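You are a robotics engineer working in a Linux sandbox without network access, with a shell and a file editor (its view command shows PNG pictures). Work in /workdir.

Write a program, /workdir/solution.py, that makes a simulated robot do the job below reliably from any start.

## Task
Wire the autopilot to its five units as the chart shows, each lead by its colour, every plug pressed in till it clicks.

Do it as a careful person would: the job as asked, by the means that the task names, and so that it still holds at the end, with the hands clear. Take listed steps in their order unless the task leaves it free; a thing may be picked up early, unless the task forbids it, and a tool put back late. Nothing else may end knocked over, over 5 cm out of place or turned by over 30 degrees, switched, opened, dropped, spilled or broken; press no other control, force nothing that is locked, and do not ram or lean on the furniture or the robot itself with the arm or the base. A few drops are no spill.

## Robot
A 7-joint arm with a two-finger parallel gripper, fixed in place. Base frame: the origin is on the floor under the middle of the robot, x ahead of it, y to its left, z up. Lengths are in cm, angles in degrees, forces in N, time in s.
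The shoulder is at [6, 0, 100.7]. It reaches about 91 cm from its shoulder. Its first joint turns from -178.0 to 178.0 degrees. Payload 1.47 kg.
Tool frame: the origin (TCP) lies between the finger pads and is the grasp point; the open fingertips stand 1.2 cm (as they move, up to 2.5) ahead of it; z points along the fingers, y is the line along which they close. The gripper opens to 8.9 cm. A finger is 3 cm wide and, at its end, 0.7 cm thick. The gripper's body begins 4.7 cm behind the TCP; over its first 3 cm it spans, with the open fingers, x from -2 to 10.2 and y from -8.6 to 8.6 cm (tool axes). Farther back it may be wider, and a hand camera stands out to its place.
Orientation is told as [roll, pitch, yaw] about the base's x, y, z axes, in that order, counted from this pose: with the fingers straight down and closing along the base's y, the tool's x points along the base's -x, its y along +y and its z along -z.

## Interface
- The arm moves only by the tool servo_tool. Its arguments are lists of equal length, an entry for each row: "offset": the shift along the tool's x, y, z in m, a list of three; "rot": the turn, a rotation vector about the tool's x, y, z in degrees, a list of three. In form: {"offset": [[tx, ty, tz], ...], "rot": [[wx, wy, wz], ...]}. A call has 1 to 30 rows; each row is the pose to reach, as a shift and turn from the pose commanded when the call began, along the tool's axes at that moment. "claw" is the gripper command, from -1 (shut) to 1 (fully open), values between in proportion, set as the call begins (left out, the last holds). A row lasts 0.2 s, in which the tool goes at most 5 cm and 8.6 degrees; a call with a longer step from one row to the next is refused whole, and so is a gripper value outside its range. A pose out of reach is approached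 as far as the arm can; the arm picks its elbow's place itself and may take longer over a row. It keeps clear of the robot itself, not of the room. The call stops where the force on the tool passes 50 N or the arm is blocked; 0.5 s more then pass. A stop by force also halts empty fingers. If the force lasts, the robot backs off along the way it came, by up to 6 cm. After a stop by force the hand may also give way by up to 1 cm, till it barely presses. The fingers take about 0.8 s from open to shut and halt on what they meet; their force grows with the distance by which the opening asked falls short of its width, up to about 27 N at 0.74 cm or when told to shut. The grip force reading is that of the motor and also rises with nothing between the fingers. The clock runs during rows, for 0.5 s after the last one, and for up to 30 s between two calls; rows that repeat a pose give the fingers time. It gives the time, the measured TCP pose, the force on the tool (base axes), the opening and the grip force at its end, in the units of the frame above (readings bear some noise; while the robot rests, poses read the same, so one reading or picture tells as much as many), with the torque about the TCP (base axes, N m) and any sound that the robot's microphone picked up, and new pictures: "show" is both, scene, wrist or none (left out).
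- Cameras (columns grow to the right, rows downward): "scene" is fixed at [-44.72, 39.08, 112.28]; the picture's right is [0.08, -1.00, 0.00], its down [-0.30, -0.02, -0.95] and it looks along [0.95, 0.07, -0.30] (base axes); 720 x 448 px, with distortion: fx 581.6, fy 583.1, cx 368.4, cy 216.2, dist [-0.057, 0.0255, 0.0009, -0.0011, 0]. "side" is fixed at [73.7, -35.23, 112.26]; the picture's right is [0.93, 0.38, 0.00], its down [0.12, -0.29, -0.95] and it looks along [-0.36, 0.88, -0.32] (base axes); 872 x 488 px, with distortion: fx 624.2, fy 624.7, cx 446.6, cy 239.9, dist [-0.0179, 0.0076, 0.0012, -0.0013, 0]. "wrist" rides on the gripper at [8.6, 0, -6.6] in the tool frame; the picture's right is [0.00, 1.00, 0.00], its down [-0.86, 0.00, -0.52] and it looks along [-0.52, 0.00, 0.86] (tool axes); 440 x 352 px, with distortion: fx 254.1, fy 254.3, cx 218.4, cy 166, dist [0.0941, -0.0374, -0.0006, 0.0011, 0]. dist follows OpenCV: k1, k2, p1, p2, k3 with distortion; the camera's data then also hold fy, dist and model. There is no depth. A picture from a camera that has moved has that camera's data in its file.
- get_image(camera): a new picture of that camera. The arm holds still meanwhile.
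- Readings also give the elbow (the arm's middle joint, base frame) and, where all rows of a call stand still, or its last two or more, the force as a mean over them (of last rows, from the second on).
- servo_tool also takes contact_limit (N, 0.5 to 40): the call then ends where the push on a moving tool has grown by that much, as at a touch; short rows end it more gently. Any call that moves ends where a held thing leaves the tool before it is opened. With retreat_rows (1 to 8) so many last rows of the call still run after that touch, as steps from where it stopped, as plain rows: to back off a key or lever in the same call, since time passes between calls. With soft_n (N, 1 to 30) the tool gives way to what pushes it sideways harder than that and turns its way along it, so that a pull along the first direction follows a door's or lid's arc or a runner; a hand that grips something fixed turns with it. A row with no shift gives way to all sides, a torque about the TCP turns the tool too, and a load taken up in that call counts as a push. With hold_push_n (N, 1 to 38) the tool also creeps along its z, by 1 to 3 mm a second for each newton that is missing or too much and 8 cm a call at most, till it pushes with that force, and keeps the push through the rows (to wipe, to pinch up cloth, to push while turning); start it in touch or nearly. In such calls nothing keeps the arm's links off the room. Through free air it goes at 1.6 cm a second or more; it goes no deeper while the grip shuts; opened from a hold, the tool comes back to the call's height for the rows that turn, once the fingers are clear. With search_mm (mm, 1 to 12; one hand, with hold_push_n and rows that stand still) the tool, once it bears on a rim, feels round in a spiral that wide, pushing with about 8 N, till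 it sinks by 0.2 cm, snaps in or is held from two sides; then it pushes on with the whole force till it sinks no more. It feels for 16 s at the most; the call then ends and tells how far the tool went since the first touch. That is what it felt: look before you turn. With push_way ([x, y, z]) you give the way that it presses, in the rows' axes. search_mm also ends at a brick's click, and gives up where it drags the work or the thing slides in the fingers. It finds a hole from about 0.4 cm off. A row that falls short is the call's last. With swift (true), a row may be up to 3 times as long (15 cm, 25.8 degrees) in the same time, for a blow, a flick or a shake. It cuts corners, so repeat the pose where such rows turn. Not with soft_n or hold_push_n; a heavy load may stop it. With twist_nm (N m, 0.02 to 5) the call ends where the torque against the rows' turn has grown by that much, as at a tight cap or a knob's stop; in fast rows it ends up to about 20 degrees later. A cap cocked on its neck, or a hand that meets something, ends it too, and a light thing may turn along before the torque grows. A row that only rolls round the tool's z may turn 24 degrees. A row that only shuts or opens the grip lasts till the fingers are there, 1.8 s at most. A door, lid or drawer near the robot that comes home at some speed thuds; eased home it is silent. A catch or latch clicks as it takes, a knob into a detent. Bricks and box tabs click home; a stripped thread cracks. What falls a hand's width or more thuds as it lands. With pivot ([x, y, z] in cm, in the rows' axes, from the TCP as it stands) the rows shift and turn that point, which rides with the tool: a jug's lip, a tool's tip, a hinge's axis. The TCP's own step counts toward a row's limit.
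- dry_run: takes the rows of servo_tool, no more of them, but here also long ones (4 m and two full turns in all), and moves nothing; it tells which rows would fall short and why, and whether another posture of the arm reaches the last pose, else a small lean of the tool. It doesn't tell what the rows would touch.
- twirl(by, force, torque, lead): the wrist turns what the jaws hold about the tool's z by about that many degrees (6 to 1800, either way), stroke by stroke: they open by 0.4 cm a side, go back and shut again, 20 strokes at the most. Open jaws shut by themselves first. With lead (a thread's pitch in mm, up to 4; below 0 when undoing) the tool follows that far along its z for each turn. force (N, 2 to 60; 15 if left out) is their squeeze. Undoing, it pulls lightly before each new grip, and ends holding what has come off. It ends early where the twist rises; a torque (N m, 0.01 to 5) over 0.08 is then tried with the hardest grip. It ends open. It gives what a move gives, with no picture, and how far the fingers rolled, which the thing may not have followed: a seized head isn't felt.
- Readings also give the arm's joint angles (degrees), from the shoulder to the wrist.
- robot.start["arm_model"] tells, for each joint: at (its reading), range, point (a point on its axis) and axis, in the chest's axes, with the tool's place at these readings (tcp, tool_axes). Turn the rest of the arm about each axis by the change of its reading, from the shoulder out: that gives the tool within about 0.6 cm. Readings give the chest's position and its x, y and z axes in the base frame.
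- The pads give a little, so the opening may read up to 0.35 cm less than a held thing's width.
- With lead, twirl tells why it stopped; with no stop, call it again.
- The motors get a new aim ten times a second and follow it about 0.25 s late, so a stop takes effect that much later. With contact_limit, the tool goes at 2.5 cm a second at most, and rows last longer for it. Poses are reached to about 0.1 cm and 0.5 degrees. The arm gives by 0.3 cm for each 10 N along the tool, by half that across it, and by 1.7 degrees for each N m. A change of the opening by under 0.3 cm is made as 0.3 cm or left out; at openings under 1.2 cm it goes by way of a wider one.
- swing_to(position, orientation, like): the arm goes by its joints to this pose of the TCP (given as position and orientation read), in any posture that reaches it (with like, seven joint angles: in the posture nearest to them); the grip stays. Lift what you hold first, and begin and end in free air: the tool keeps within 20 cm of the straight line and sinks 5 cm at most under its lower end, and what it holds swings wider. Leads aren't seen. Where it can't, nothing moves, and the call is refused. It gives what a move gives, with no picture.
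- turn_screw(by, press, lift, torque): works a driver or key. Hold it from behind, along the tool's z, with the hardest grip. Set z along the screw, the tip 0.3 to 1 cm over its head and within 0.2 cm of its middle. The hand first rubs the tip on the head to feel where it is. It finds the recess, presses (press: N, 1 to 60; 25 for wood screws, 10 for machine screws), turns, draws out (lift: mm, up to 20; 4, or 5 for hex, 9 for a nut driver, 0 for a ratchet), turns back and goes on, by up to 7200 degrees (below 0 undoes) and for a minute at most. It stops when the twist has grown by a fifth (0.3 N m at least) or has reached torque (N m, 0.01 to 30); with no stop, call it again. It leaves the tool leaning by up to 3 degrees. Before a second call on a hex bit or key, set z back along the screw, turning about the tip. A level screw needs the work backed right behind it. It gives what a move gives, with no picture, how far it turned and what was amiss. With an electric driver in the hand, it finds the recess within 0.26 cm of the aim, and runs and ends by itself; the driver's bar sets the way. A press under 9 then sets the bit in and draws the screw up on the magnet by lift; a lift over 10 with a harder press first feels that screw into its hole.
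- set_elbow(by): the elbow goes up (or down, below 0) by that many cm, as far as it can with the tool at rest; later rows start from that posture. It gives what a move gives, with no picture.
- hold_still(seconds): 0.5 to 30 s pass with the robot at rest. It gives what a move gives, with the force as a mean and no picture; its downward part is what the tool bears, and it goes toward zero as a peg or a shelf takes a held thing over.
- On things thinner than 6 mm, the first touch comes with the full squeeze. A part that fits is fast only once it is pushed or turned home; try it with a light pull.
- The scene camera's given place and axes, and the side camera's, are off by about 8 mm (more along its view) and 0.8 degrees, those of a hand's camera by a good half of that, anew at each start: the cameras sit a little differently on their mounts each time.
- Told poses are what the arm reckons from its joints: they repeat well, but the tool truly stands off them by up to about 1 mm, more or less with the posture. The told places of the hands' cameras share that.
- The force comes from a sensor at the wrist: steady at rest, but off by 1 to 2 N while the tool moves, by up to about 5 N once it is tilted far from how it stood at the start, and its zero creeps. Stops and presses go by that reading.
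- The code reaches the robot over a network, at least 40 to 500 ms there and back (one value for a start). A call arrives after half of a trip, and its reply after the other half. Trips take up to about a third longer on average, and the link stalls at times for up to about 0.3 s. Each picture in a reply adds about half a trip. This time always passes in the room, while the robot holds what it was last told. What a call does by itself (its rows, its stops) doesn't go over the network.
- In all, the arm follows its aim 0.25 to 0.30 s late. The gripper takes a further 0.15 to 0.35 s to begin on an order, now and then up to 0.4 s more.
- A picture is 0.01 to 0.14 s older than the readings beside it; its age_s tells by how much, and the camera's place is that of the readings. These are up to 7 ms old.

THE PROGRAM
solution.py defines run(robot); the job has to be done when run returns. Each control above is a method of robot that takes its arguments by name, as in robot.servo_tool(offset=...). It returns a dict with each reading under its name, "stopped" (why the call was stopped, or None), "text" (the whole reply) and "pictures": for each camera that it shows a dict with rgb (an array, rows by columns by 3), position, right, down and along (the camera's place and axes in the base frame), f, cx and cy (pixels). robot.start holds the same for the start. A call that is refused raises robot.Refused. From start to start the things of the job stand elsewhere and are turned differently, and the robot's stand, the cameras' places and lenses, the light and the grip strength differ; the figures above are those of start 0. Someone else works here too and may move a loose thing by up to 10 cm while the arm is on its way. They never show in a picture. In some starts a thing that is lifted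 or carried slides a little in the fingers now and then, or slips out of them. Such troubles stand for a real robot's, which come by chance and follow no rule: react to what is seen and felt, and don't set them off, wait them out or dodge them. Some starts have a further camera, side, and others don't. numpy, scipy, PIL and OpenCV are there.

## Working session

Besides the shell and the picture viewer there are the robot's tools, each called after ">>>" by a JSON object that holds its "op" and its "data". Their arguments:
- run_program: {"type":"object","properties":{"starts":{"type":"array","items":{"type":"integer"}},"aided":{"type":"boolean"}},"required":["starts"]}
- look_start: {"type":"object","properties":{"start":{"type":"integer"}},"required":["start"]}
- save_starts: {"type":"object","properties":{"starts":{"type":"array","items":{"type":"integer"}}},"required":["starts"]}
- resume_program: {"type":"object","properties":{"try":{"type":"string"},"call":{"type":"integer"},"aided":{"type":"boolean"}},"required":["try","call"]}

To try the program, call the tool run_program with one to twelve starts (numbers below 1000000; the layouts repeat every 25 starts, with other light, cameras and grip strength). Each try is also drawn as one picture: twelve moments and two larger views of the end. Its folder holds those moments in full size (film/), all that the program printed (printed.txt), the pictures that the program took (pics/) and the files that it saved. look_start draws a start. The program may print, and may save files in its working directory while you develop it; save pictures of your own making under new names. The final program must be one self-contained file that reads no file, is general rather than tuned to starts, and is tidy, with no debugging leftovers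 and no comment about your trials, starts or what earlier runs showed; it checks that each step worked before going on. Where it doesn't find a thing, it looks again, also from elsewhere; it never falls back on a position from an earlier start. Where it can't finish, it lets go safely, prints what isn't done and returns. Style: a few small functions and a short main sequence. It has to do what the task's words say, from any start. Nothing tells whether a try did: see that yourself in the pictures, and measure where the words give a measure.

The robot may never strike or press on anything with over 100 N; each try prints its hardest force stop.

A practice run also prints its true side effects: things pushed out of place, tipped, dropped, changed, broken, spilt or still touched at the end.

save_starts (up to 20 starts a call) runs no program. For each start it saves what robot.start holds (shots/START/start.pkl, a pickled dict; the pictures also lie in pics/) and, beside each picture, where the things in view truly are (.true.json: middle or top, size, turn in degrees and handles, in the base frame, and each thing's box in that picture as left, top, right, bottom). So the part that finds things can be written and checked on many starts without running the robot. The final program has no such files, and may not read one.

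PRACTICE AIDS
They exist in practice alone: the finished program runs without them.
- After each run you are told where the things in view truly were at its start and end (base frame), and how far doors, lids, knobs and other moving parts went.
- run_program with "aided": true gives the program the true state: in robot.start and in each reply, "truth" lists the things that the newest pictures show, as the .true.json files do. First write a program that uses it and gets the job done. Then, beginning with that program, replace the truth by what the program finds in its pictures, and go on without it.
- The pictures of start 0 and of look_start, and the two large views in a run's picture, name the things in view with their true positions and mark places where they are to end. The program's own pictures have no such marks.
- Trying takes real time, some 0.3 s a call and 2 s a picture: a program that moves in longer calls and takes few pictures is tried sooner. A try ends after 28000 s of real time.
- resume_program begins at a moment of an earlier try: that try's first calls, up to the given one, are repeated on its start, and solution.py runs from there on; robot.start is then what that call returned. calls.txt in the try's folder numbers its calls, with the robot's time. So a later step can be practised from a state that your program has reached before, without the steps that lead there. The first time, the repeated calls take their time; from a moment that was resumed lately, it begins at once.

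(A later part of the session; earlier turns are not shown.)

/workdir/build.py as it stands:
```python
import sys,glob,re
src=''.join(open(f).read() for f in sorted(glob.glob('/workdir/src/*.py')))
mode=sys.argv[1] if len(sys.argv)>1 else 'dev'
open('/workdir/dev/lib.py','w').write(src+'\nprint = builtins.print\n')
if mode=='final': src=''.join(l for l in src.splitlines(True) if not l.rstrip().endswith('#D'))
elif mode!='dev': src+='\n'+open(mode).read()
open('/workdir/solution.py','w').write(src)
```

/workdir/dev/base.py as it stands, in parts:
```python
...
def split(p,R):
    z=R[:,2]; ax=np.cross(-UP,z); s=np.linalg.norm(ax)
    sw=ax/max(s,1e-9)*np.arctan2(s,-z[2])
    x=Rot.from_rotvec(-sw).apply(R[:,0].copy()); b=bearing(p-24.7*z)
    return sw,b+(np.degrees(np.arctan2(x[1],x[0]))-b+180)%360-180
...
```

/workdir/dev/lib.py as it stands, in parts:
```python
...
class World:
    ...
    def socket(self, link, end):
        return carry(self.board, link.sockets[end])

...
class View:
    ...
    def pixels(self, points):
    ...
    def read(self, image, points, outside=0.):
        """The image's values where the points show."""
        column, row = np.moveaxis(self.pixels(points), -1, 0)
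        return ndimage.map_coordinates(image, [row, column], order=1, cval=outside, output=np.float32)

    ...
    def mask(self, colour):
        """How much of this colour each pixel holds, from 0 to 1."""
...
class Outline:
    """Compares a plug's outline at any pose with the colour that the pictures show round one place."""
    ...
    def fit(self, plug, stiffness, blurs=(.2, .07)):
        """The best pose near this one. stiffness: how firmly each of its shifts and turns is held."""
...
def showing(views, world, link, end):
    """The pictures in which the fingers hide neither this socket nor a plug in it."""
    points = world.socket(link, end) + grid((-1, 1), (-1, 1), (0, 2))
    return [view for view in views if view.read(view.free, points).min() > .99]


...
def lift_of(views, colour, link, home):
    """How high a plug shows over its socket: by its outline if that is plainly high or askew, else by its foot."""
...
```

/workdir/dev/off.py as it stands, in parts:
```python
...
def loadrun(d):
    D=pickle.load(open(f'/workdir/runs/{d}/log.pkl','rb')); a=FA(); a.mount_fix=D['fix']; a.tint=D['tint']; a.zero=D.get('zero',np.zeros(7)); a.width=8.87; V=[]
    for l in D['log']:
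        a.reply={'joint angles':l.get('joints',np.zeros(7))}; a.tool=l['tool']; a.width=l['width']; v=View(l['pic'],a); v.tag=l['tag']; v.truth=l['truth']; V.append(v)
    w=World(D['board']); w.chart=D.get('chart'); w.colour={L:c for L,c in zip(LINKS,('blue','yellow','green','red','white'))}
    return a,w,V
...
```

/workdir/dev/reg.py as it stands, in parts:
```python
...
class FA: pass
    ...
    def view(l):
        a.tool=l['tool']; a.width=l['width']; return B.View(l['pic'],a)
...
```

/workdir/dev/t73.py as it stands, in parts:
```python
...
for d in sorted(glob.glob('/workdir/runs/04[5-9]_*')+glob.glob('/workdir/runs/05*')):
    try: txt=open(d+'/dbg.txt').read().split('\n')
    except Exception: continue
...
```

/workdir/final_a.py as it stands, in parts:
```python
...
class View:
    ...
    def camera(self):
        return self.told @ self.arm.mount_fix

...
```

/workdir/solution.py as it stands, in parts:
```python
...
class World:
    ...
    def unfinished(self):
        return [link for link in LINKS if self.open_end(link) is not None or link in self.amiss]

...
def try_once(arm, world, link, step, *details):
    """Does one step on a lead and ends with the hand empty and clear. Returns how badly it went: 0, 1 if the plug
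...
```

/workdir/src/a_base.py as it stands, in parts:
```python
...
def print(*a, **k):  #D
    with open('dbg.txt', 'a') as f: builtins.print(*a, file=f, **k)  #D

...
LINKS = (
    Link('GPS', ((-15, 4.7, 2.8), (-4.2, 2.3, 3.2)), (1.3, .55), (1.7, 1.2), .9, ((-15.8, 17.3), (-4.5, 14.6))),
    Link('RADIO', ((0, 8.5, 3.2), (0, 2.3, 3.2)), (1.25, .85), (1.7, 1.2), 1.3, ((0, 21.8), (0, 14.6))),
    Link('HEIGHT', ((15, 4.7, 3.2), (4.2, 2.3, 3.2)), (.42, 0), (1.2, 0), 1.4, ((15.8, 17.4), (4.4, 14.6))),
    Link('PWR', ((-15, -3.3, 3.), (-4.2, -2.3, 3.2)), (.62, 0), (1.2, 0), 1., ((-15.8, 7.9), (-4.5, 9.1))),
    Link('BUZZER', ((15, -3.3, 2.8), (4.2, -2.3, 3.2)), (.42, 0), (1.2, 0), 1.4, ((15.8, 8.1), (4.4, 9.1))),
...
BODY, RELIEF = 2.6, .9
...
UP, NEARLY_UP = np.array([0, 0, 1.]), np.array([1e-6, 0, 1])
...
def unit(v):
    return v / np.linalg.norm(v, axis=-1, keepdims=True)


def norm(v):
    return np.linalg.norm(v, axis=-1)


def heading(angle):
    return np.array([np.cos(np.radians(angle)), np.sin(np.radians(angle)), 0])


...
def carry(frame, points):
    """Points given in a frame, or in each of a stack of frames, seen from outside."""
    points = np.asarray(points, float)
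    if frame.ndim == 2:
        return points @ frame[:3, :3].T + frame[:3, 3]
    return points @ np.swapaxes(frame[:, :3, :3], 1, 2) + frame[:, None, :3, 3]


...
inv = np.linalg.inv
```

View /workdir/dev/v.png

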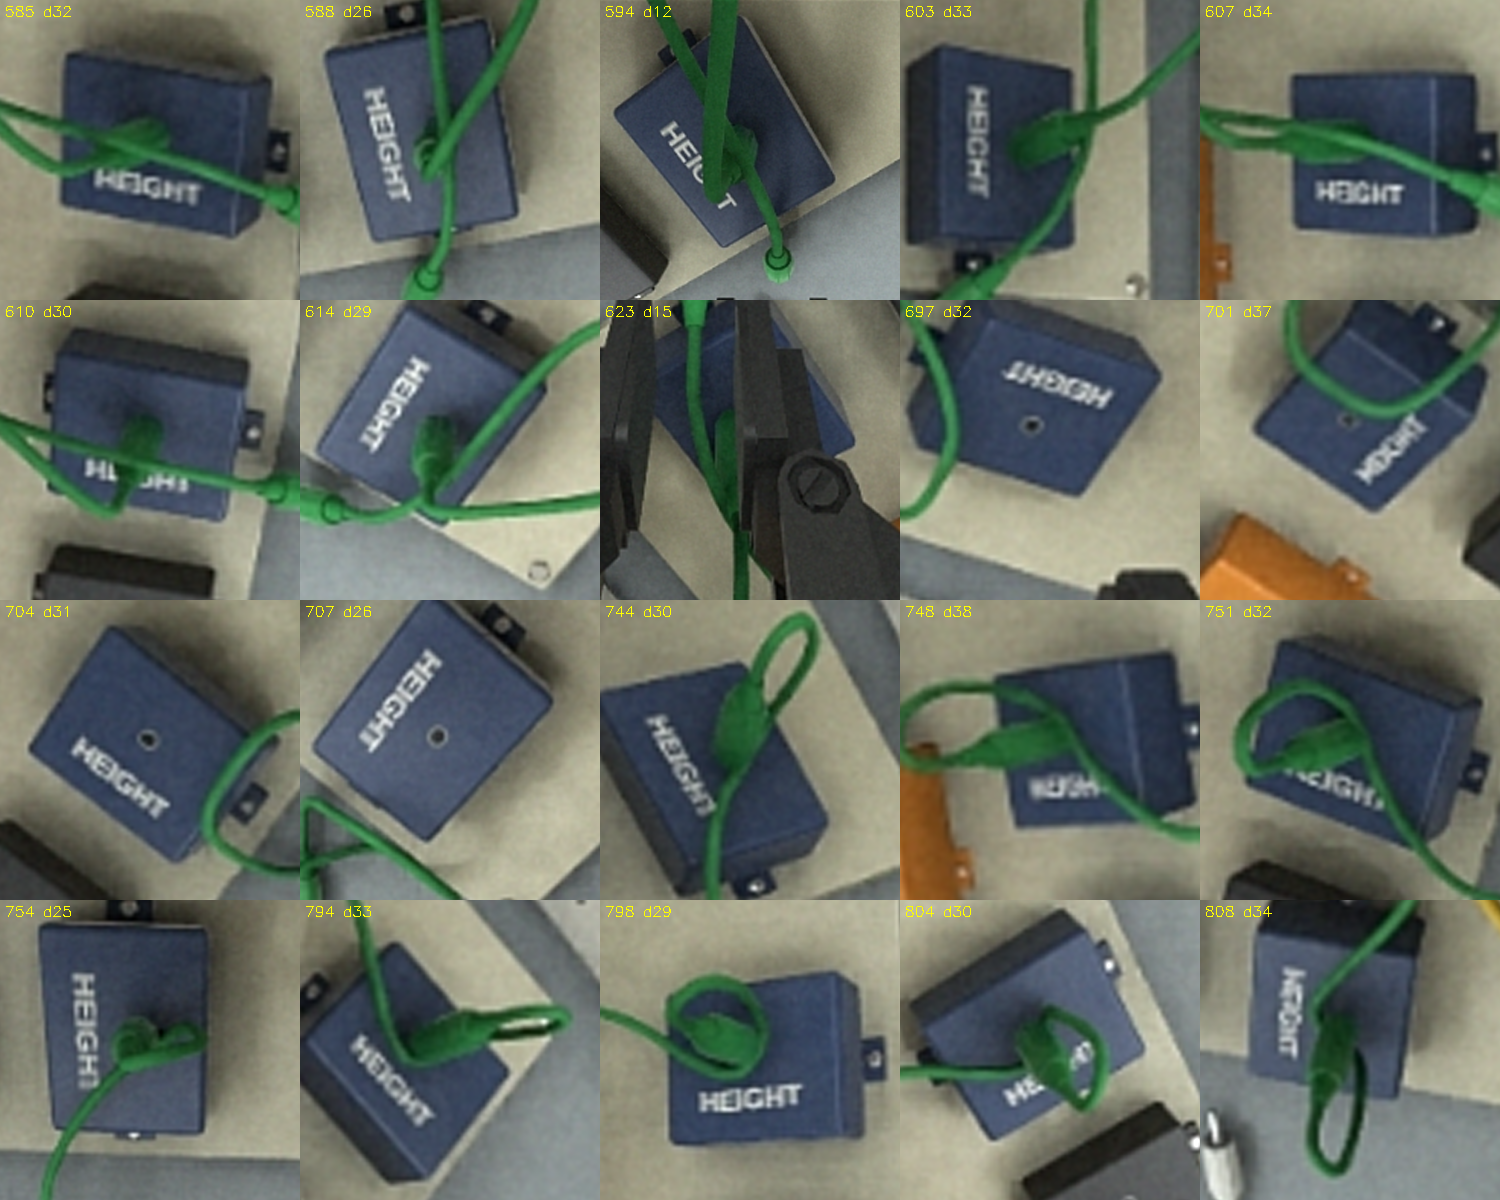

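```bash
cd /workdir/dev && cat t52.py t65.py mk.py; cat ../ends.py; cat off.py | head -40; ls ../runs | awk -F_ '{print $1}' | uniq -c | tail -14
```

```text
from off import *
import sys
ims=[]
for arg in sys.argv[1:]:
    d,li,end,n=arg.split(':'); L=LINKS[int(li)]; end=int(end)
    a,w,V=loadrun(d); vs=[v for v in V if v.tag=='inspect']; n=int(n); vs=vs[-10:] if n<0 else vs[10*n:10*n+10]
    home=w.home(L,end); near=[v for v in showing(vs,w,L,end) if norm(v.camera[:3,3]-home[:3,3])<36]
    row=[]
    for v in near[:7]:
        u=v.pixels(home[:3,3]+UP).astype(int); h=25
        im=cv2.resize(np.pad(v.rgb,((h,h),(h,h),(0,0)))[u[1]:u[1]+2*h,u[0]:u[0]+2*h],None,fx=4,fy=4,interpolation=cv2.INTER_CUBIC)
        row.append(im)
    while len(row)<7: row.append(np.zeros_like(row[0]))
    ims+=row
mont(ims,7)
from off import *
import sys
a,w,V=loadrun(sys.argv[1]); ims=[]
for i in map(int,sys.argv[2:]):
    print(i,V[i].tag); ims.append(V[i].rgb)
mont(ims,3)
# usage: mk.py RUN n 'python body using arm, world'  -> builds solution.py with the state of that log entry embedded
import sys,pickle,base64,zlib,subprocess,numpy as np
run,n,body=sys.argv[1],int(sys.argv[2]),sys.argv[3]
D=pickle.load(open(f'/workdir/runs/{run}/log.pkl','rb')); st=D['log'][n-1]['state']
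S=dict(board=D['board'].tolist(),chart=D['chart'].tolist(),fix=D['fix'].tolist(),tint=D['tint'].tolist(),seated=st['seated'],leads=[np.round(p,2).tolist() for p in st['leads']],loose=[[q.tolist() for q in p] for p in st['loose']])
blob=base64.b64encode(zlib.compress(pickle.dumps(S,2))).decode()
open('/workdir/dev/_res.py','w').write(f'''
def run(robot):
    import base64, zlib
    S=pickle.loads(zlib.decompress(base64.b64decode({blob!r})))
    arm=Arm(robot); world=World(np.array(S['board'])); world.chart=np.array(S['chart']); arm.mount_fix=np.array(S['fix']); arm.tint=np.array(S['tint'])
    world.colour=dict(zip(LINKS,('blue','yellow','green','red','white'))); DBG.extend([world, arm]); LOG.append(dict(pic=None))
    world.seated={{(LINKS[i],e) for i,e in S['seated']}}; world.leads={{L:np.array(p).reshape(-1,3) for L,p in zip(LINKS,S['leads'])}}; world.loose={{L:[np.array(q) for q in p] for L,p in zip(LINKS,S['loose'])}}
    blue,yellow,green,red,white=LINKS
    try:
'''+''.join('        '+l+'\n' for l in body.split('\n'))+'''    finally:
        LOG[0].update({k:v for k,v in LOG[1].items() if k in ('pic','tool','width','truth','tag')} if len(LOG)>1 else {})
        pickle.dump(dict(log=LOG, board=world.board, chart=world.chart, fix=arm.mount_fix, tint=arm.tint), open('log.pkl', 'wb'))
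''')
subprocess.run(['python3','build.py','dev/_res.py'],cwd='/workdir')
l=[l for l in open(f'/workdir/runs/{run}/calls.txt') if 'get_image' in l]
print('call',l[n-1].strip())
# true end heights of the plugs, from the last truth in an aided run's log
import sys,glob,pickle,numpy as np
sys.path.insert(0,'/workdir/dev')
from lib import World,LINKS,BODY,UP,norm
import builtins
for d in sorted(glob.glob(f'/workdir/runs/{sys.argv[1]}_*')):
    D=pickle.load(open(d+'/log.pkl','rb')); w=World(D['board']); out=[]
    for L,c in zip(LINKS,('blue','yellow','green','red','white')):
        for e in (0,1):
            s=w.socket(L,e)+UP*(BODY-L.pin)/2
            T=[t for l in D['log'][-10:] for t in l.get('truth') or [] if t['name']==c+' plug' and norm(t['centre']-s)<1.5]
            z=T[-1]['centre'][2]-s[2] if T else np.nan
            if not abs(z)<.13 or T[-1]['tilt']>3: out.append(f"{c[0]}{e} {z:.2f}/{T[-1]['tilt'] if T else ''}")
    builtins.print(d[-12:],*out)
from lib import *
import glob
class FA:
    zero=np.zeros(7); drift=Arm.drift; reply={'joint angles':np.zeros(7)}; mount_fix=np.eye(4)
def loadrun(d):
    D=pickle.load(open(f'/workdir/runs/{d}/log.pkl','rb')); a=FA(); a.mount_fix=D['fix']; a.tint=D['tint']; a.zero=D.get('zero',np.zeros(7)); a.width=8.87; V=[]
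    for l in D['log']:
        a.reply={'joint angles':l.get('joints',np.zeros(7))}; a.tool=l['tool']; a.width=l['width']; v=View(l['pic'],a); v.tag=l['tag']; v.truth=l['truth']; V.append(v)
    w=World(D['board']); w.chart=D.get('chart'); w.colour={L:c for L,c in zip(LINKS,('blue','yellow','green','red','white'))}
    return a,w,V
def mont(ims,nc,fn='/workdir/dev/v.png'):
    ims=[np.ascontiguousarray(i) for i in ims]
    while len(ims)%nc: ims.append(np.zeros_like(ims[0]))
    cv2.imwrite(fn,np.vstack([np.hstack(ims[i:i+nc]) for i in range(0,len(ims),nc)])[...,::-1])
R14=[f'014_start{s}' for s in (101,103,105,108,110,111,113,115,116,119,121,124)]
RGB={'blue':(40,80,255),'yellow':(220,190,0),'green':(0,170,60),'red':(230,30,30),'white':(120,120,120)}
def draw(w,k=9,extra=()):
    top=np.full((int(42*k),int(100*k),3),255,np.uint8); side=np.full((int(22*k),int(100*k),3),255,np.uint8)
    T=lambda p:(int((p[0]+50)*k),int((28-p[1])*k)); S=lambda p:(int((p[0]+50)*k),int((21-p[2])*k))
    for x0,x1,y0,y1,h in CASES: cv2.rectangle(top,T((x0,y0)),T((x1,y1)),(0,0,0)); cv2.rectangle(side,S((x0,0,0)),S((x1,0,h)),(0,0,0))
    c=carry(inv(w.board)@w.chart,[(-21,0,0),(21,0,0)]); cv2.line(top,T(c[0]),T(c[1]),(0,0,0),2)
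    for L in LINKS:
        for p in carry(inv(w.board),w.leads[L]): cv2.circle(top,T(p),1,RGB[w.colour[L]],-1); cv2.circle(side,S(p),1,RGB[w.colour[L]],-1)
        for pl in w.loose[L]:
            a,b=carry(inv(w.board)@pl,[(0,0,-2.6),(0,0,1)]); cv2.arrowedLine(top,T(a),T(b),(255,0,255),1); cv2.arrowedLine(side,S(a),S(b),(255,0,255),1)
    for p in extra: p=carry(inv(w.board),p); cv2.circle(top,T(p),2,(0,200,200),-1); cv2.circle(side,S(p),2,(0,200,200),-1)
    return np.vstack([top,side])
def restore(w,s):
    w.seated={(LINKS[i],e) for i,e in s['seated']}; w.leads={L:np.float64(p) for L,p in zip(LINKS,s['leads'])}; w.loose={L:list(p) for L,p in zip(LINKS,s['loose'])}
def logof(d): return pickle.load(open(f'/workdir/runs/{d}/log.pkl','rb'))['log']
def tiles(vs,L,colour,plugs,mid,half=35,k=4):
    ims=[]
    for v in vs:
        u=v.pixels(mid).astype(int).clip(0,(439,351))
        for src in (v.rgb,np.repeat(v.mask(colour)[...,None]*255,3,2).astype(np.uint8)):
            im=cv2.resize(np.pad(src,((half,half),(half,half),(0,0)))[u[1]:u[1]+2*half,u[0]:u[0]+2*half],None,fx=k,fy=k,interpolation=cv2.INTER_CUBIC)
            for P,c in zip(plugs,((255,0,255),(0,255,255),(255,128,0))):
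                for part in plug_parts(L,L.body[0]):
                    h=cv2.convexHull(np.float32((v.pixels(carry(P,part))-u+half+.5)*k)); cv2.polylines(im,[h.astype(np.int32)],True,c,1)
            ims.append(im)
     12 046
      1 047
     12 048
      1 049
      1 050
     12 051
      6 052
      5 053
      6 054
     12 055
      4 056
     12 057
     12 058
     12 059
```

```bash
cd /workdir/dev && cat > t70.py <<'E'
from off import *
import sys,os
from multiprocessing import Pool
def foot_cord(views, colour, link, home, out=.3):
    ways=np.array([heading(a) for a in range(0,360,15)])
    size = (link.body[::-1] / (abs(ways[:, :2]) + 1e-9)).min(1, keepdims=True) if link.body[1] else link.body[0]
    ring=carry(home, ways*(size/2+out))+.18*UP
    seen=np.array([np.where((unit((v.camera[:3,3]-ring)*(1,1,0))*unit((ring-home[:3,3])*(1,1,0))).sum(1)>.1, v.read(v.mask(colour),ring,np.nan),np.nan) for v in views])
    val=np.where(np.isfinite(seen).sum(0)>=2,np.nan_to_num(seen,nan=1).min(0),0)
    return val
def job(d):
    if not os.path.exists(f'/workdir/runs/{d}/log.pkl'): return []
    a,w,V=loadrun(d); groups=[]; prev=None
    for v in V:
        if v.tag=='inspect':
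            if prev!='inspect': groups.append([])
            groups[-1].append(v)
        prev=v.tag
    res=[]
    for gi,vs in enumerate(groups):
        for li,L in enumerate(LINKS):
            for e in (0,1):
                home=w.home(L,e); near=[v for v in showing(vs,w,L,e) if norm(v.camera[:3,3]-home[:3,3])<36]
                s=w.socket(L,e)+UP*(BODY-L.pin)/2
                T=[t for v in vs for t in v.truth or [] if t['name']==w.colour[L]+' plug' and norm(t['centre']-s)<1.5]
                if len(near)<2 or not T: continue
                val=foot_cord(near,w.colour[L],L,home); v2=foot_cord(near,w.colour[L],L,home,.45)
                res.append((d,gi,li,e,T[-1]['centre'][2]-s[2],val.max(),val.sum(),v2.max(),v2.sum()))
    return res
if __name__=='__main__':
    ds=sorted(os.path.basename(p) for r in sys.argv[1:] for p in glob.glob(f'/workdir/runs/{r}_*'))
    R=sum(Pool(4).map(job,ds),[]); pickle.dump(R,open('t70.pkl','wb'))
    print(len(R))
    for r in sorted(R,key=lambda r:-r[6])[:25]: print(*r[:4],np.round(r[4:],2))
    print('high')
    for r in R:
        if r[4]>.14: print(*r[:4],np.round(r[4:],2))
E
nproc; time python3 t70.py 048 051 052 053 054 055 056 057 058
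```

```text
2
796
055_start330 0 3 1 [-0.03  1.    4.51  1.    5.78]
058_start380 0 3 1 [-0.    1.    4.49  1.    2.46]
057_start351 0 3 1 [-0.01  1.    3.61  1.    4.59]
054_start311 0 1 0 [0.04 0.89 2.97 0.99 3.68]
056_start341 0 2 0 [0.3  0.83 2.7  0.97 1.57]
052_start314 3 3 0 [-0.06  0.77  2.58  0.31  0.71]
057_start364 0 3 1 [0.18 0.94 2.58 0.82 1.61]
055_start346 1 0 0 [0.05 0.74 2.47 1.   5.95]
048_start272 0 3 1 [0.11 0.91 1.99 0.97 1.81]
054_start314 0 1 0 [0.02 0.87 1.72 0.67 1.25]
052_start314 2 3 0 [-0.06  0.69  1.69  0.3   0.58]
048_start255 0 3 1 [0.33 1.   1.4  0.98 1.16]
048_start267 0 3 0 [-0.04  0.64  1.37  0.13  0.17]
048_start229 0 3 0 [-0.01  0.8   1.35  0.3   0.32]
052_start311 0 1 0 [0.12 0.9  1.25 0.92 1.75]
048_start268 1 3 0 [-0.05  0.6   0.94  0.2   0.21]
055_start343 0 3 0 [-0.05  0.63  0.92  0.06  0.06]
054_start311 0 3 0 [-0.01  0.57  0.85  0.05  0.05]
052_start311 0 3 0 [0.07 0.4  0.82 0.02 0.02]
055_start327 0 3 0 [-0.05  0.43  0.76  0.05  0.06]
055_start330 0 0 1 [0.02 0.66 0.76 0.23 0.23]
048_start246 0 3 0 [-0.08  0.5   0.73  0.06  0.06]
055_start341 0 3 0 [-0.    0.46  0.7   0.05  0.05]
055_start347 0 3 0 [-0.    0.43  0.67  0.02  0.02]
057_start350 0 1 0 [0.04 0.65 0.67 0.27 0.27]
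high
048_start229 0 0 1 [0.24 0.   0.   0.   0.  ]
048_start255 0 3 1 [0.33 1.   1.4  0.98 1.16]
048_start268 0 3 0 [0.15 0.15 0.28 0.   0.  ]
048_start268 0 3 1 [0.15 0.   0.   0.   0.  ]
048_start268 1 3 1 [0.15 0.   0.   0.   0.  ]
052_start319 0 4 1 [0.26 0.   0.   0.   0.  ]
052_start319 1 4 1 [0.26 0.   0.   0.   0.  ]
054_start319 0 4 1 [0.16 0.   0.   0.   0.  ]
055_start327 0 4 0 [0.15 0.   0.   0.   0.  ]
055_start341 0 4 1 [0.2 0.  0.  0.  0. ]
055_start346 0 3 0 [0.2 0.  0.  0.  0. ]
055_start348 2 1 0 [0.62 0.   0.   0.   0.  ]
055_start348 3 0 0 [0.82 0.   0.   0.   0.  ]
056_start341 0 2 0 [0.3  0.83 2.7  0.97 1.57]
057_start353 0 1 1 [0.21 0.   0.   0.   0.  ]
057_start353 0 2 1 [0.16 0.   0.   0.   0.  ]
057_start353 1 2 1 [0.16 0.   0.   0.   0.  ]
057_start353 2 2 1 [0.16 0.   0.   0.   0.  ]
057_start364 0 3 1 [0.18 0.94 2.58 0.82 1.61]
058_start393 0 3 0 [0.16 0.   0.   0.   0.  ]
real	0m49.463s
user	1m23.007s
sys	0m10.365s
```

```bash
cd /workdir/dev && cat > t71.py <<'E'
from off import *
import sys,os
from multiprocessing import Pool
from t70 import foot_cord
def shoulder_edges(view, colour, link, home, lifts):
    eye = carry(inv(home), view.camera[:3, 3])
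    a0=np.degrees(np.arctan2(eye[1], eye[0]))+180
    ways = np.array([heading(a0 + angle) for angle in (-70,-60,-50,-40,40,50,60,70)])
    size = (link.body[::-1] / (abs(ways[:, :2]) + 1e-9)).min(1, keepdims=True) if link.body[1] else link.body[0]
    rim = carry(home, ways * size / 2) + (lifts[:, None, None]+BODY) * UP
    m=view.mask(colour)
    return (view.read(m,rim-.1*UP)-view.read(m,rim+.1*UP)).mean(1)
def job(d):
    if not os.path.exists(f'/workdir/runs/{d}/log.pkl'): return []
    a,w,V=loadrun(d); groups=[]; prev=None
    for v in V:
        if v.tag=='inspect':
            if prev!='inspect': groups.append([])
            groups[-1].append(v)
        prev=v.tag
    res=[]
    for gi,vs in enumerate(groups):
        for li,L in enumerate(LINKS):
            for e in (0,1):
                home=w.home(L,e); near=[v for v in showing(vs,w,L,e) if norm(v.camera[:3,3]-home[:3,3])<36]
                s=w.socket(L,e)+UP*(BODY-L.pin)/2
                T=[t for v in vs for t in v.truth or [] if t['name']==w.colour[L]+' plug' and norm(t['centre']-s)<1.5]
                if len(near)<2 or not T: continue
                c=w.colour[L]
                val=foot_cord(near,c,L,home,.36)
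                o=Outline(near,c,L,home[:3,3]+UP*BODY/2)
                if len(o.windows)<2: continue
                p=o.fit(home,np.array([.3,.3,.3,.3,.3,3])); l1=(carry(p,-UP*BODY/2)-carry(home,-UP*BODY/2))[2]
                W=[]
                for v,px,col,size in o.windows:
                    f,t=v.pixels(carry(home,[-UP*1.,-UP*BODY])); k=(px-f)@(t-f)>0
                    W.append((v,px[k],col[k],size))
                o.windows=W
                p=o.fit(home,np.array([3,3,.3,30,30,30])); l2=(carry(p,-UP*BODY/2)-carry(home,-UP*BODY/2))[2]
                lifts=np.arange(-.3,.8,.02)
                l3=lifts[ndimage.gaussian_filter1d(np.mean([shoulder_edges(v,c,L,home,lifts) for v in near],0),2).argmax()]
                res.append((d,gi,li,e,T[-1]['centre'][2]-s[2],val.max(),val.sum(),lift_of(near,c,L,home),l1,l2,l3))
    return res
if __name__=='__main__':
    ds=sorted(os.path.basename(p) for r in sys.argv[1:] for p in glob.glob(f'/workdir/runs/{r}_*'))
    R=sum(Pool(2).map(job,ds),[]); pickle.dump(R,open('t71.pkl','wb'))
    print(len(R))
    for r in sorted(R,key=lambda r:-r[6])[:14]: print(*r[:4],np.round(r[4:],2))
    print('high')
    for r in R:
        if r[4]>.14: print(*r[:4],np.round(r[4:],2))
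    for li in range(5):
        for e in (0,1):
            A=np.array([r[4:] for r in R if r[2:4]==(li,e) and r[4]<.4]); E=A[:,3:]-A[:,:1]
            print(li,e,'mean',E.mean(0).round(2),'sd',E.std(0).round(2),'max',E.max(0).round(2))
E
time python3 t71.py 048 051 052 053 054 055 056 057 058
```

```text
Still running in the background as job /tmp/bash_jobs.1000/40c4c5c4454f (pid 15429).
```

```bash
cat /tmp/bash_jobs.1000/40c4c5c4454f/stdout /tmp/bash_jobs.1000/40c4c5c4454f/stderr; top -bn1 | head -14; free -m
```

```text
top - 20:07:55 up 19:09,  0 users,  load average: 5.21, 5.11, 3.89
Tasks: 85 total, 3 running, 82 sleep, 0 d-sleep, 0 stopped, 0 zombie
%Cpu(s):100.0 us,  0.0 sy,  0.0 ni,  0.0 id,  0.0 wa,  0.0 hi,  0.0 si,  0.0 st 
MiB Mem :   3984.7 total,   2435.9 free,    900.5 used,    921.7 buff/cache     
MiB Swap:      0.0 total,      0.0 free,      0.0 used.   3084.2 avail Mem 

  PID USER      PR  NI    VIRT    RES    SHR S  %CPU  %MEM     TIME+ COMMAND
15436 agent     20   0  722520 261032  21516 R 111.7   6.4  16:25.67 python3.13
15435 agent     20   0  776472 314732  21744 R  88.4   7.7  16:31.37 python3.13
  441 root      20   0   22080  16628   5648 S   4.7   0.4   7:39.47 python3.13
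    1 root      10 -10   67616  14356   9976 S   0.0   0.4   7:49.05 process_a+
    2 root      20   0       0      0      0 S   0.0   0.0   0:00.02 kthreadd
    3 root      20   0       0      0      0 S   0.0   0.0   0:00.00 pool_work+
    4 root       0 -20       0      0      0 I   0.0   0.0   0:00.00 kworker/R+
               total        used        free      shared  buff/cache   available
Mem:            3984         900        2435          13         921        3084
Swap:              0           0           0
```

```bash
kill -- -$(cat /tmp/bash_jobs.1000/40c4c5c4454f/pid); cd /workdir/dev && export OMP_NUM_THREADS=1 OPENBLAS_NUM_THREADS=1 && sed -i 's/^                o=Outline(near,c,L,home\[:3,3\]+UP\*BODY\/2)/                if val.max()<.3 and T[-1]["centre"][2]-s[2]<.14 and np.random.rand()>.25: continue\n&/' t71.py && time timeout 500 python3 t71.py 048 051 052 053 054 055 056 057 058
```

```text
249
055_start330 0 3 1 [-0.03  1.    4.86  0.04  0.05  0.13 -0.3 ]
057_start351 0 3 1 [-0.01  1.    4.25  0.04  0.03 -0.07 -0.3 ]
055_start346 1 0 0 [ 0.05  0.93  3.86  0.04 -0.16 -0.12 -0.16]
054_start311 0 1 0 [ 0.04  0.96  3.41  0.04 -0.06 -0.04 -0.12]
058_start380 0 3 1 [-0.    1.    3.29  0.02 -0.03 -0.03 -0.26]
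057_start364 0 3 1 [ 0.18  0.89  2.31  0.04  0.03  0.01 -0.08]
056_start341 0 2 0 [ 0.3   0.82  2.16  0.1   0.03  0.06 -0.1 ]
048_start272 0 3 1 [ 0.11  0.94  1.76  0.02  0.04  0.24 -0.08]
052_start314 3 3 0 [-0.06  0.58  1.72  0.3  -0.   -0.08  0.02]
054_start314 0 1 0 [ 0.02  0.8   1.59  0.08 -0.05 -0.04 -0.1 ]
052_start311 0 1 0 [ 0.12  1.    1.45 -0.02 -0.11 -0.16 -0.22]
052_start314 2 3 0 [-0.06  0.54  1.22  0.4   0.08 -0.03  0.08]
048_start255 0 3 1 [ 0.33  1.    1.13 -0.1   0.23  0.36  0.04]
048_start229 0 3 0 [-0.01  0.63  0.72  0.02 -0.16 -0.27 -0.3 ]
high
048_start229 0 0 1 [ 0.24  0.    0.    0.5   0.18 -0.24  0.2 ]
048_start255 0 3 1 [ 0.33  1.    1.13 -0.1   0.23  0.36  0.04]
048_start268 0 3 0 [ 0.15  0.09  0.1   0.2   0.08 -0.02 -0.16]
048_start268 0 3 1 [ 0.15  0.    0.    0.18  0.2  -0.04 -0.16]
048_start268 1 3 1 [ 0.15  0.    0.    0.18  0.34  0.28 -0.1 ]
052_start319 0 4 1 [ 0.26  0.    0.    0.24  0.26 -0.26 -0.3 ]
052_start319 1 4 1 [ 0.26  0.    0.    0.22  0.33 -0.26 -0.02]
054_start319 0 4 1 [ 0.16  0.    0.    0.2   0.27 -0.27 -0.3 ]
055_start327 0 4 0 [ 0.15  0.    0.    0.16  0.42 -0.24  0.06]
055_start341 0 4 1 [ 0.2   0.    0.    0.22  0.68 -0.49  0.2 ]
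055_start346 0 3 0 [0.2  0.   0.   0.24 0.14 0.08 0.08]
055_start348 2 1 0 [0.62 0.   0.   0.54 0.54 0.31 0.16]
055_start348 3 0 0 [0.82 0.   0.   0.87 0.87 0.76 0.78]
056_start341 0 2 0 [ 0.3   0.82  2.16  0.1   0.03  0.06 -0.1 ]
057_start353 0 1 1 [0.21 0.   0.   0.32 0.28 0.1  0.24]
057_start353 0 2 1 [ 0.16  0.    0.    0.16  1.11 -0.36 -0.24]
057_start353 1 2 1 [ 0.16  0.    0.    0.16  0.88 -0.4  -0.18]
057_start353 2 2 1 [ 0.16  0.    0.    0.16  0.8  -0.39 -0.06]
057_start364 0 3 1 [ 0.18  0.89  2.31  0.04  0.03  0.01 -0.08]
058_start393 0 3 0 [ 0.16  0.    0.    0.24  0.15  0.17 -0.12]
0 0 mean [ 0.08  0.03 -0.19 -0.18] sd [0.07 0.09 0.08 0.08] max [ 0.23  0.24 -0.03  0.03]
0 1 mean [ 0.09  0.04 -0.18 -0.13] sd [0.11 0.09 0.12 0.1 ] max [0.39 0.29 0.03 0.11]
1 0 mean [ 0.03 -0.02 -0.08 -0.16] sd [0.06 0.06 0.06 0.06] max [ 0.13  0.09 -0.   -0.03]
1 1 mean [-0.07  0.27 -0.09 -0.12] sd [0.11 0.09 0.08 0.1 ] max [0.11 0.61 0.23 0.23]
2 0 mean [ 0.01  0.16 -0.27 -0.25] sd [0.07 0.14 0.09 0.12] max [ 0.09  0.33 -0.13  0.18]
2 1 mean [ 0.05  0.54 -0.62 -0.26] sd [0.04 0.33 0.39 0.07] max [ 0.16  1.43 -0.15 -0.09]
3 0 mean [ 0.09 -0.05 -0.14 -0.21] sd [0.09 0.05 0.08 0.1 ] max [0.46 0.15 0.04 0.14]
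3 1 mean [ 0.05  0.11 -0.02 -0.17] sd [0.14 0.1  0.1  0.16] max [0.42 0.38 0.18 0.61]
4 0 mean [ 0.03  0.31 -0.34 -0.07] sd [0.05 0.13 0.16 0.09] max [0.14 0.58 0.07 0.28]
4 1 mean [ 0.02  0.28 -0.59 -0.1 ] sd [0.05 0.24 0.15 0.15] max [ 0.2   0.89 -0.29  0.11]
real	2m47.698s
user	5m18.907s
sys	0m7.492s
```

View /workdir/runs/059_start400/film.png

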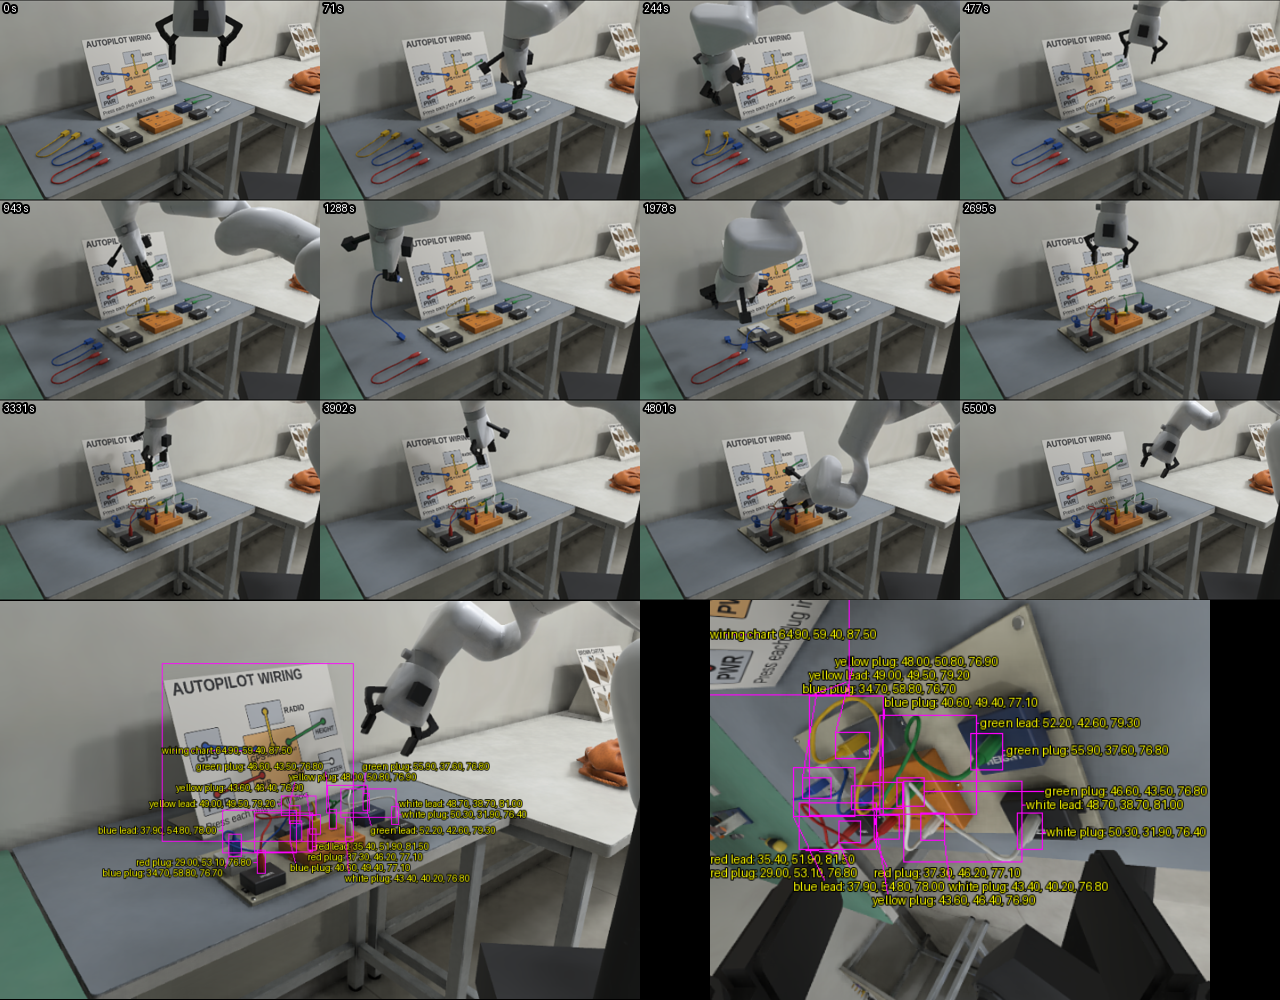

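```bash
cd /workdir && cat > dev/seq.sh <<'E'
awk -v a=$2 -v b=$3 '$2>a && $2<b' /workdir/runs/$1/calls.txt | awk '{k=substr($4,1,2); s=s (k=="se"?"s":k=="ge"?"G":k=="ho"?"":k=="sw"?"w":k); if(k=="ge"){g++; if(g%8==0) s=s"["g"@"int($2)"#"$1"]"}} END{print s}' | fold -w 230
E
sh dev/seq.sh 059_start400 0 6000; ls runs/059_start400/pics | grep -c png
```

```text
wGwwGwGwGwGwGwGwG[8@30#25]wGwGwGwwGwwwwGwwGwwGwwwG[16@77#57]wGwwGwGwwGwGwGwGwG[24@117#83]wwGwGwwswGssswwssssswwGwwGwwGwGwwswG[32@252#128]ssswwwwwwwwwwssssssssssssssssssswGwwGwGwwGwwswGssswwssssswwGwGwwG[40@411#204]wGwswGssswwsssss
wwGwwGwGwwGwwswGssswwssssswwG[48@545#259]wwGwwGwwGwwswGssssssssssswwwGwGwwGwG[56@620#303]wwwswwGssswwssssswwwswssssswwwwwwwssssssssssssssswwwGwwGwwGwwGwwswGssswwssssswwGwwG[64@854#398]wwGwwGwwswwGssssssssssswwwwGwGwwGwwGwwswG[72@9
32#447]ssssssssssswwwwGwGwwGwwGwwswGssssssssssswwswssssswwwwwwwssssssssssssssswwwGwGwwG[80@1098#537]wwGwwswGssswwssssswwGwGwwGwGwwswGssssssssssswwwwG[88@1216#595]wGwwGwGwwswGssssssssssswwswGssswwwwwwwwssssssssssssssssssswGwGwwwG[9
6@1358#671]wGwswGssswwssssswGwGwwGwGwwswGssswwwssssswwG[104@1480#725]wGwwGwGwwswGssswwwwsssssssssssssswGwGwwGwG[112@1576#776]wwGwGwwGwGwwGwGwGwG[120@1614#803]wwGwwGwGwGwGwGwGwwG[128@1662#830]wswGssswwwssssswwGwGwwGwGwwwswGssswwwww
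wwwwsssssssssssssssssssssssssssssssssssssssssssssssssssssssssssssssssssssssssssssssssswwwwwssssswwGwG[136@1950#982]wGwGwswGssswwwwwwwwssssssssssssssswGwGwwGwGwswG[144@2079#1039]ssswwssssswwGwGwGwGwswGssswwssssswGwGwwG[152@2190#108
9]wGwwswGssswwwwwwwssssssssssssssssssssssssssssssssssswwGwwGwwGwGwwswGssswwwwwwwwssssssssssssssswG[160@2402#1197]wwwGwGwGwswGssswwwwwwwwssssssssssssssswGwwGwwwGwwG[168@2510#1257]wswGssswwwwwwwwwssssssssssssssswGwGwwGwGwswGssswwwww
wwwssssssssssssssssssswGwG[176@2692#1347]wwGwGwwswGssswwwwwwwwssssssssssssssswGwwGwGwGwswG[184@2811#1406]ssswwwwwwwwssssssssssssssswGwwGwwGwwGwwGwGwwGwwG[192@2912#1464]wGwwGwwGwwwwGwwGwwGwwwGwG[200@2963#1497]wwGwwswGsssswwGwGwwGwG
wwswGssswwssssswwG[208@3083#1546]wGwwGwGwswGsssswwwGwGwwGwwG[216@3152#1581]wswGssswwssssswwswssssswwwwwwwssssssssssssssswGwwwGwGwwGwwswGssswssssswGwwG[224@3380#1668]wGwwGwwwwswGssswssssswGwwGwGwGwswG[232@3480#1711]ssswwwssssswwGwG
wwGwGwswGssswwssssswwGwGwwG[240@3607#1764]wGwwswGssswssssswwGwwGwwGwwGwwswGssswssssswwswssssswwwwwwssssssssssssssswG[248@3832#1850]wGwwGwwGwswGssswwssssswGwGwGwG[256@3913#1889]wwswGssswssssswGwwGwGwwGwwwwswGssswwssssswGwG[264@4048
#1944]wwGwwGwswGssswwwwssssswwGwGwwGwGwG[272@4141#1987]wGwwGwwwGwwGwwGwwwGwGwwG[280@4187#2019]wwswGssswssssswwGwwGwwGwwGwwswGssswssssswwGwwG[288@4334#2075]wwGwwGwwswGssswwwssssswGwGwwGwwGwwwswG[296@4455#2122]ssswsssswGwwGwGwwGwwww
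swGssswwwssssswwGwGwwG[304@4572#2175]wwGwwswGssswwwssssswwwswssssswwwwwwwsssssssssssssssssssssssssssssssssssssssssssssssssssssssssssssssssssssssssssssssssssswwwwwwwwssssswGwwwGwwGwGwwswssswwwwwwwssssssssssssssswwGwG[312@4953#2366]
wGwwGwswGssswssssswGwwGwGwwGwwswG[320@5057#2408]ssswwssssswGwwGwGwwGwwswGssswwwssssswwGwGwwwG[328@5181#2463]wGwwswGssswwwssssswGwGwwGwwGwwwwswGssswwssssswG[336@5323#2520]wGwGwwGwwswGssswwwwwwssssssssssssssswwGwwwGwwGwG[344@5429#25
78]wwGwGwwGwGwGwGwwGwwwG[352@5471#2607]wwGwwGwwwGwGwwG
360
```

```bash
cd /workdir && cat > dev/nth.py <<'E'
import sys,glob,cv2,numpy as np
fs=sorted(glob.glob(f'/workdir/runs/{sys.argv[1]}/pics/*_wrist.png'),key=lambda f:int(f.split('/')[-1].split('_')[0]))
fs=[f for f in fs if not f.endswith('/000_wrist.png')]
out=[]
for i in map(int,sys.argv[2:]):
    im=cv2.imread(fs[i-1]); cv2.putText(im,str(i),(4,16),0,.6,(0,255,255),2); out.append(im)
while len(out)%4: out.append(np.zeros_like(out[0]))
cv2.imwrite('/workdir/dev/v.png',np.vstack([np.hstack(out[i:i+4]) for i in range(0,len(out),4)]))
E
python3 dev/nth.py 059_start400 33 34 35 37 38 40 42 47 52 57 62 67
```

```text
(no output)
```

View /workdir/dev/v.png

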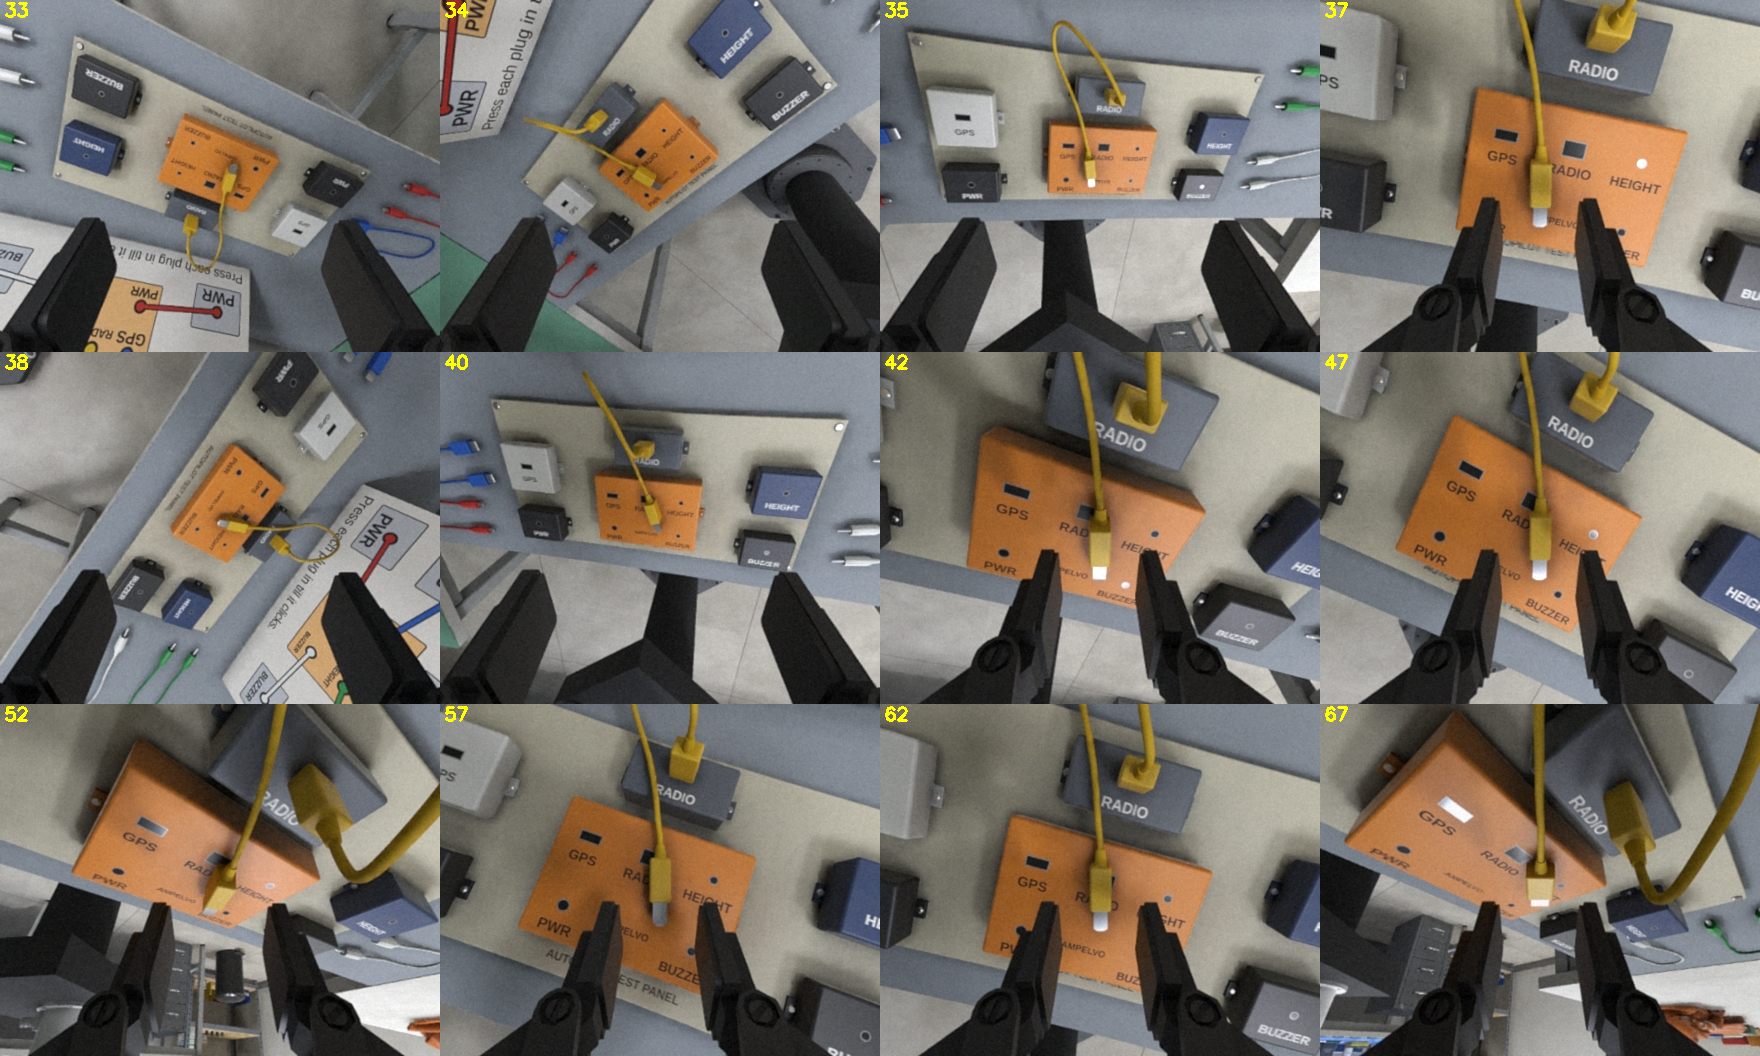

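```bash
cd /workdir && cp solution.py final_059.py && cat > dev/_one.py <<'E'
def wire_all(arm, world):
    link = LINKS[1]
    for attempt in range(5):
        if link in world.unfinished():
            try_once(arm, world, link, plug_in, attempt % 3 < 2)
E
python3 build.py dev/_one.py; grep -h -E "^yellow 1" runs/05[5-8]_*/dbg.txt | cut -c1-190 | awk '{print}' | grep -v "move none" | head -40; grep -c -E "^yellow 1" runs/05[5-8]_*/dbg.txt | tr '\n' ' ' | sed 's/runs\///g; s/\/dbg.txt//g'
```

```text
yellow 1 plan none move c11 g0 a0A b-1 w1.2 at[-2  1] y-80 dip0 roll0 rest[2 0] y-80 t 286.5 n 33
yellow 1 plan none move c58 g28 a10B b1 w1.2 at[ 2 -5] y176 dip3 roll-24 rest[0 0] y-90 t 3570.3 n 270
yellow 1 plan none move c46 g14 a15B b1 w1.2 at[-2 -6] y-175 dip14 roll-35 rest[0 0] y-90 t 4004.8 n 296
yellow 1 plan none move c53 g14 a30B b1 w1.2 at[-3 -6] y174 dip14 roll-29 rest[0 0] y-90 t 4074.4 n 302
yellow 1 plan none move c53 g14 a10A b1 w1.2 at[-4 -6] y170 dip9 roll-34 rest[0 0] y-90 t 4149.2 n 308
yellow 1 plan none move c44 g8 a10A b1 w1.2 at[-1 -6] y175 dip12 roll-34 rest[0 0] y-90 t 4316.4 n 316
yellow 1 plan none move c47 g16 a35A b1 w1.2 at[-1 -6] y175 dip13 roll-39 rest[0 0] y-90 t 4388.6 n 322
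yellow 1 plan none move c51 g14 a30A b1 w1.2 at[-3 -6] y165 dip8 roll-36 rest[0 0] y-90 t 4459.9 n 328
yellow 1 plan none move c39 g9 a35B b1 w1.7 at[-1 -8] y-148 dip26 roll25 rest[0 0] y-90 t 5061.2 n 366
yellow 1 plan none move c10 g0 a-20B b1 w1.2 at[0 0] y-109 dip-0 roll-0 rest[-2  0] y-100 t 331.3 n 39
yellow 1 plan none move c11 g0 a20A b1 w1.2 at[-2  0] y-119 dip1 roll-22 rest[ 0 -1] y-90 t 394.3 n 45
yellow 1 plan none move c12 g2 a0B b1 w1.2 at[0 0] y-110 dip-0 roll0 rest[-2  0] y-100 t 466.8 n 51
yellow 1 plan none move c14 g2 a-40B b1 w1.2 at[-2  0] y-119 dip0 roll-0 rest[-2  0] y-100 t 532.8 n 57
yellow 1 plan none move c15 g4 a0A b1 w1.2 at[-1  0] y-118 dip0 roll-18 rest[ 0 -1] y-90 t 612.6 n 63
yellow 1 plan none move c15 g5 a-20B b1 w1.2 at[-2  0] y-117 dip0 roll-0 rest[-2  0] y-100 t 688.8 n 69
yellow 1 plan none move c10 g0 a-20A b1 w1.2 at[5 2] y-84 dip0 roll-0 rest[2 0] y-80 t 836.6 n 77
yellow 1 plan none move c10 g0 a-20A b0 w1.2 at[1 0] y-92 dip0 roll-0 rest[ 0 -1] y-90 t 910.7 n 83
yellow 1 plan none move c11 g1 a0B b1 w1.2 at[0 0] y-104 dip2 roll-21 rest[ 0 -1] y-90 t 979.4 n 89
yellow 1 plan none move c11 g0 a20A b1 w1.2 at[1 2] y-97 dip0 roll-0 rest[2 0] y-80 t 265.6 n 33
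yellow 1 plan none move c11 g0 a-20A b1 w1.2 at[2 2] y-96 dip0 roll-0 rest[ 0 -1] y-90 t 340.8 n 39
055_start325:1 055_start327:1 055_start330:3 055_start332:2 055_start333:2 055_start337:1 055_start341:1 055_start342:1 055_start343:1 055_start346:1 055_start347:1 055_start348:13 056_start319:1 056_start327:1 056_start341:1 056_start348:1 057_start350:10 057_start351:1 057_start353:3 057_start354:1 057_start359:2 057_start360:1 057_start361:3 057_start363:1 057_start364:1 057_start366:4 057_start369:1 057_start370:1 058_start377:4 058_start380:6 058_start381:2 058_start382:1 058_start383:1 058_start387:1 058_start390:1 058_start392:1 058_start393:1 058_start396:1 058_start397:1 058_start399:2 
```

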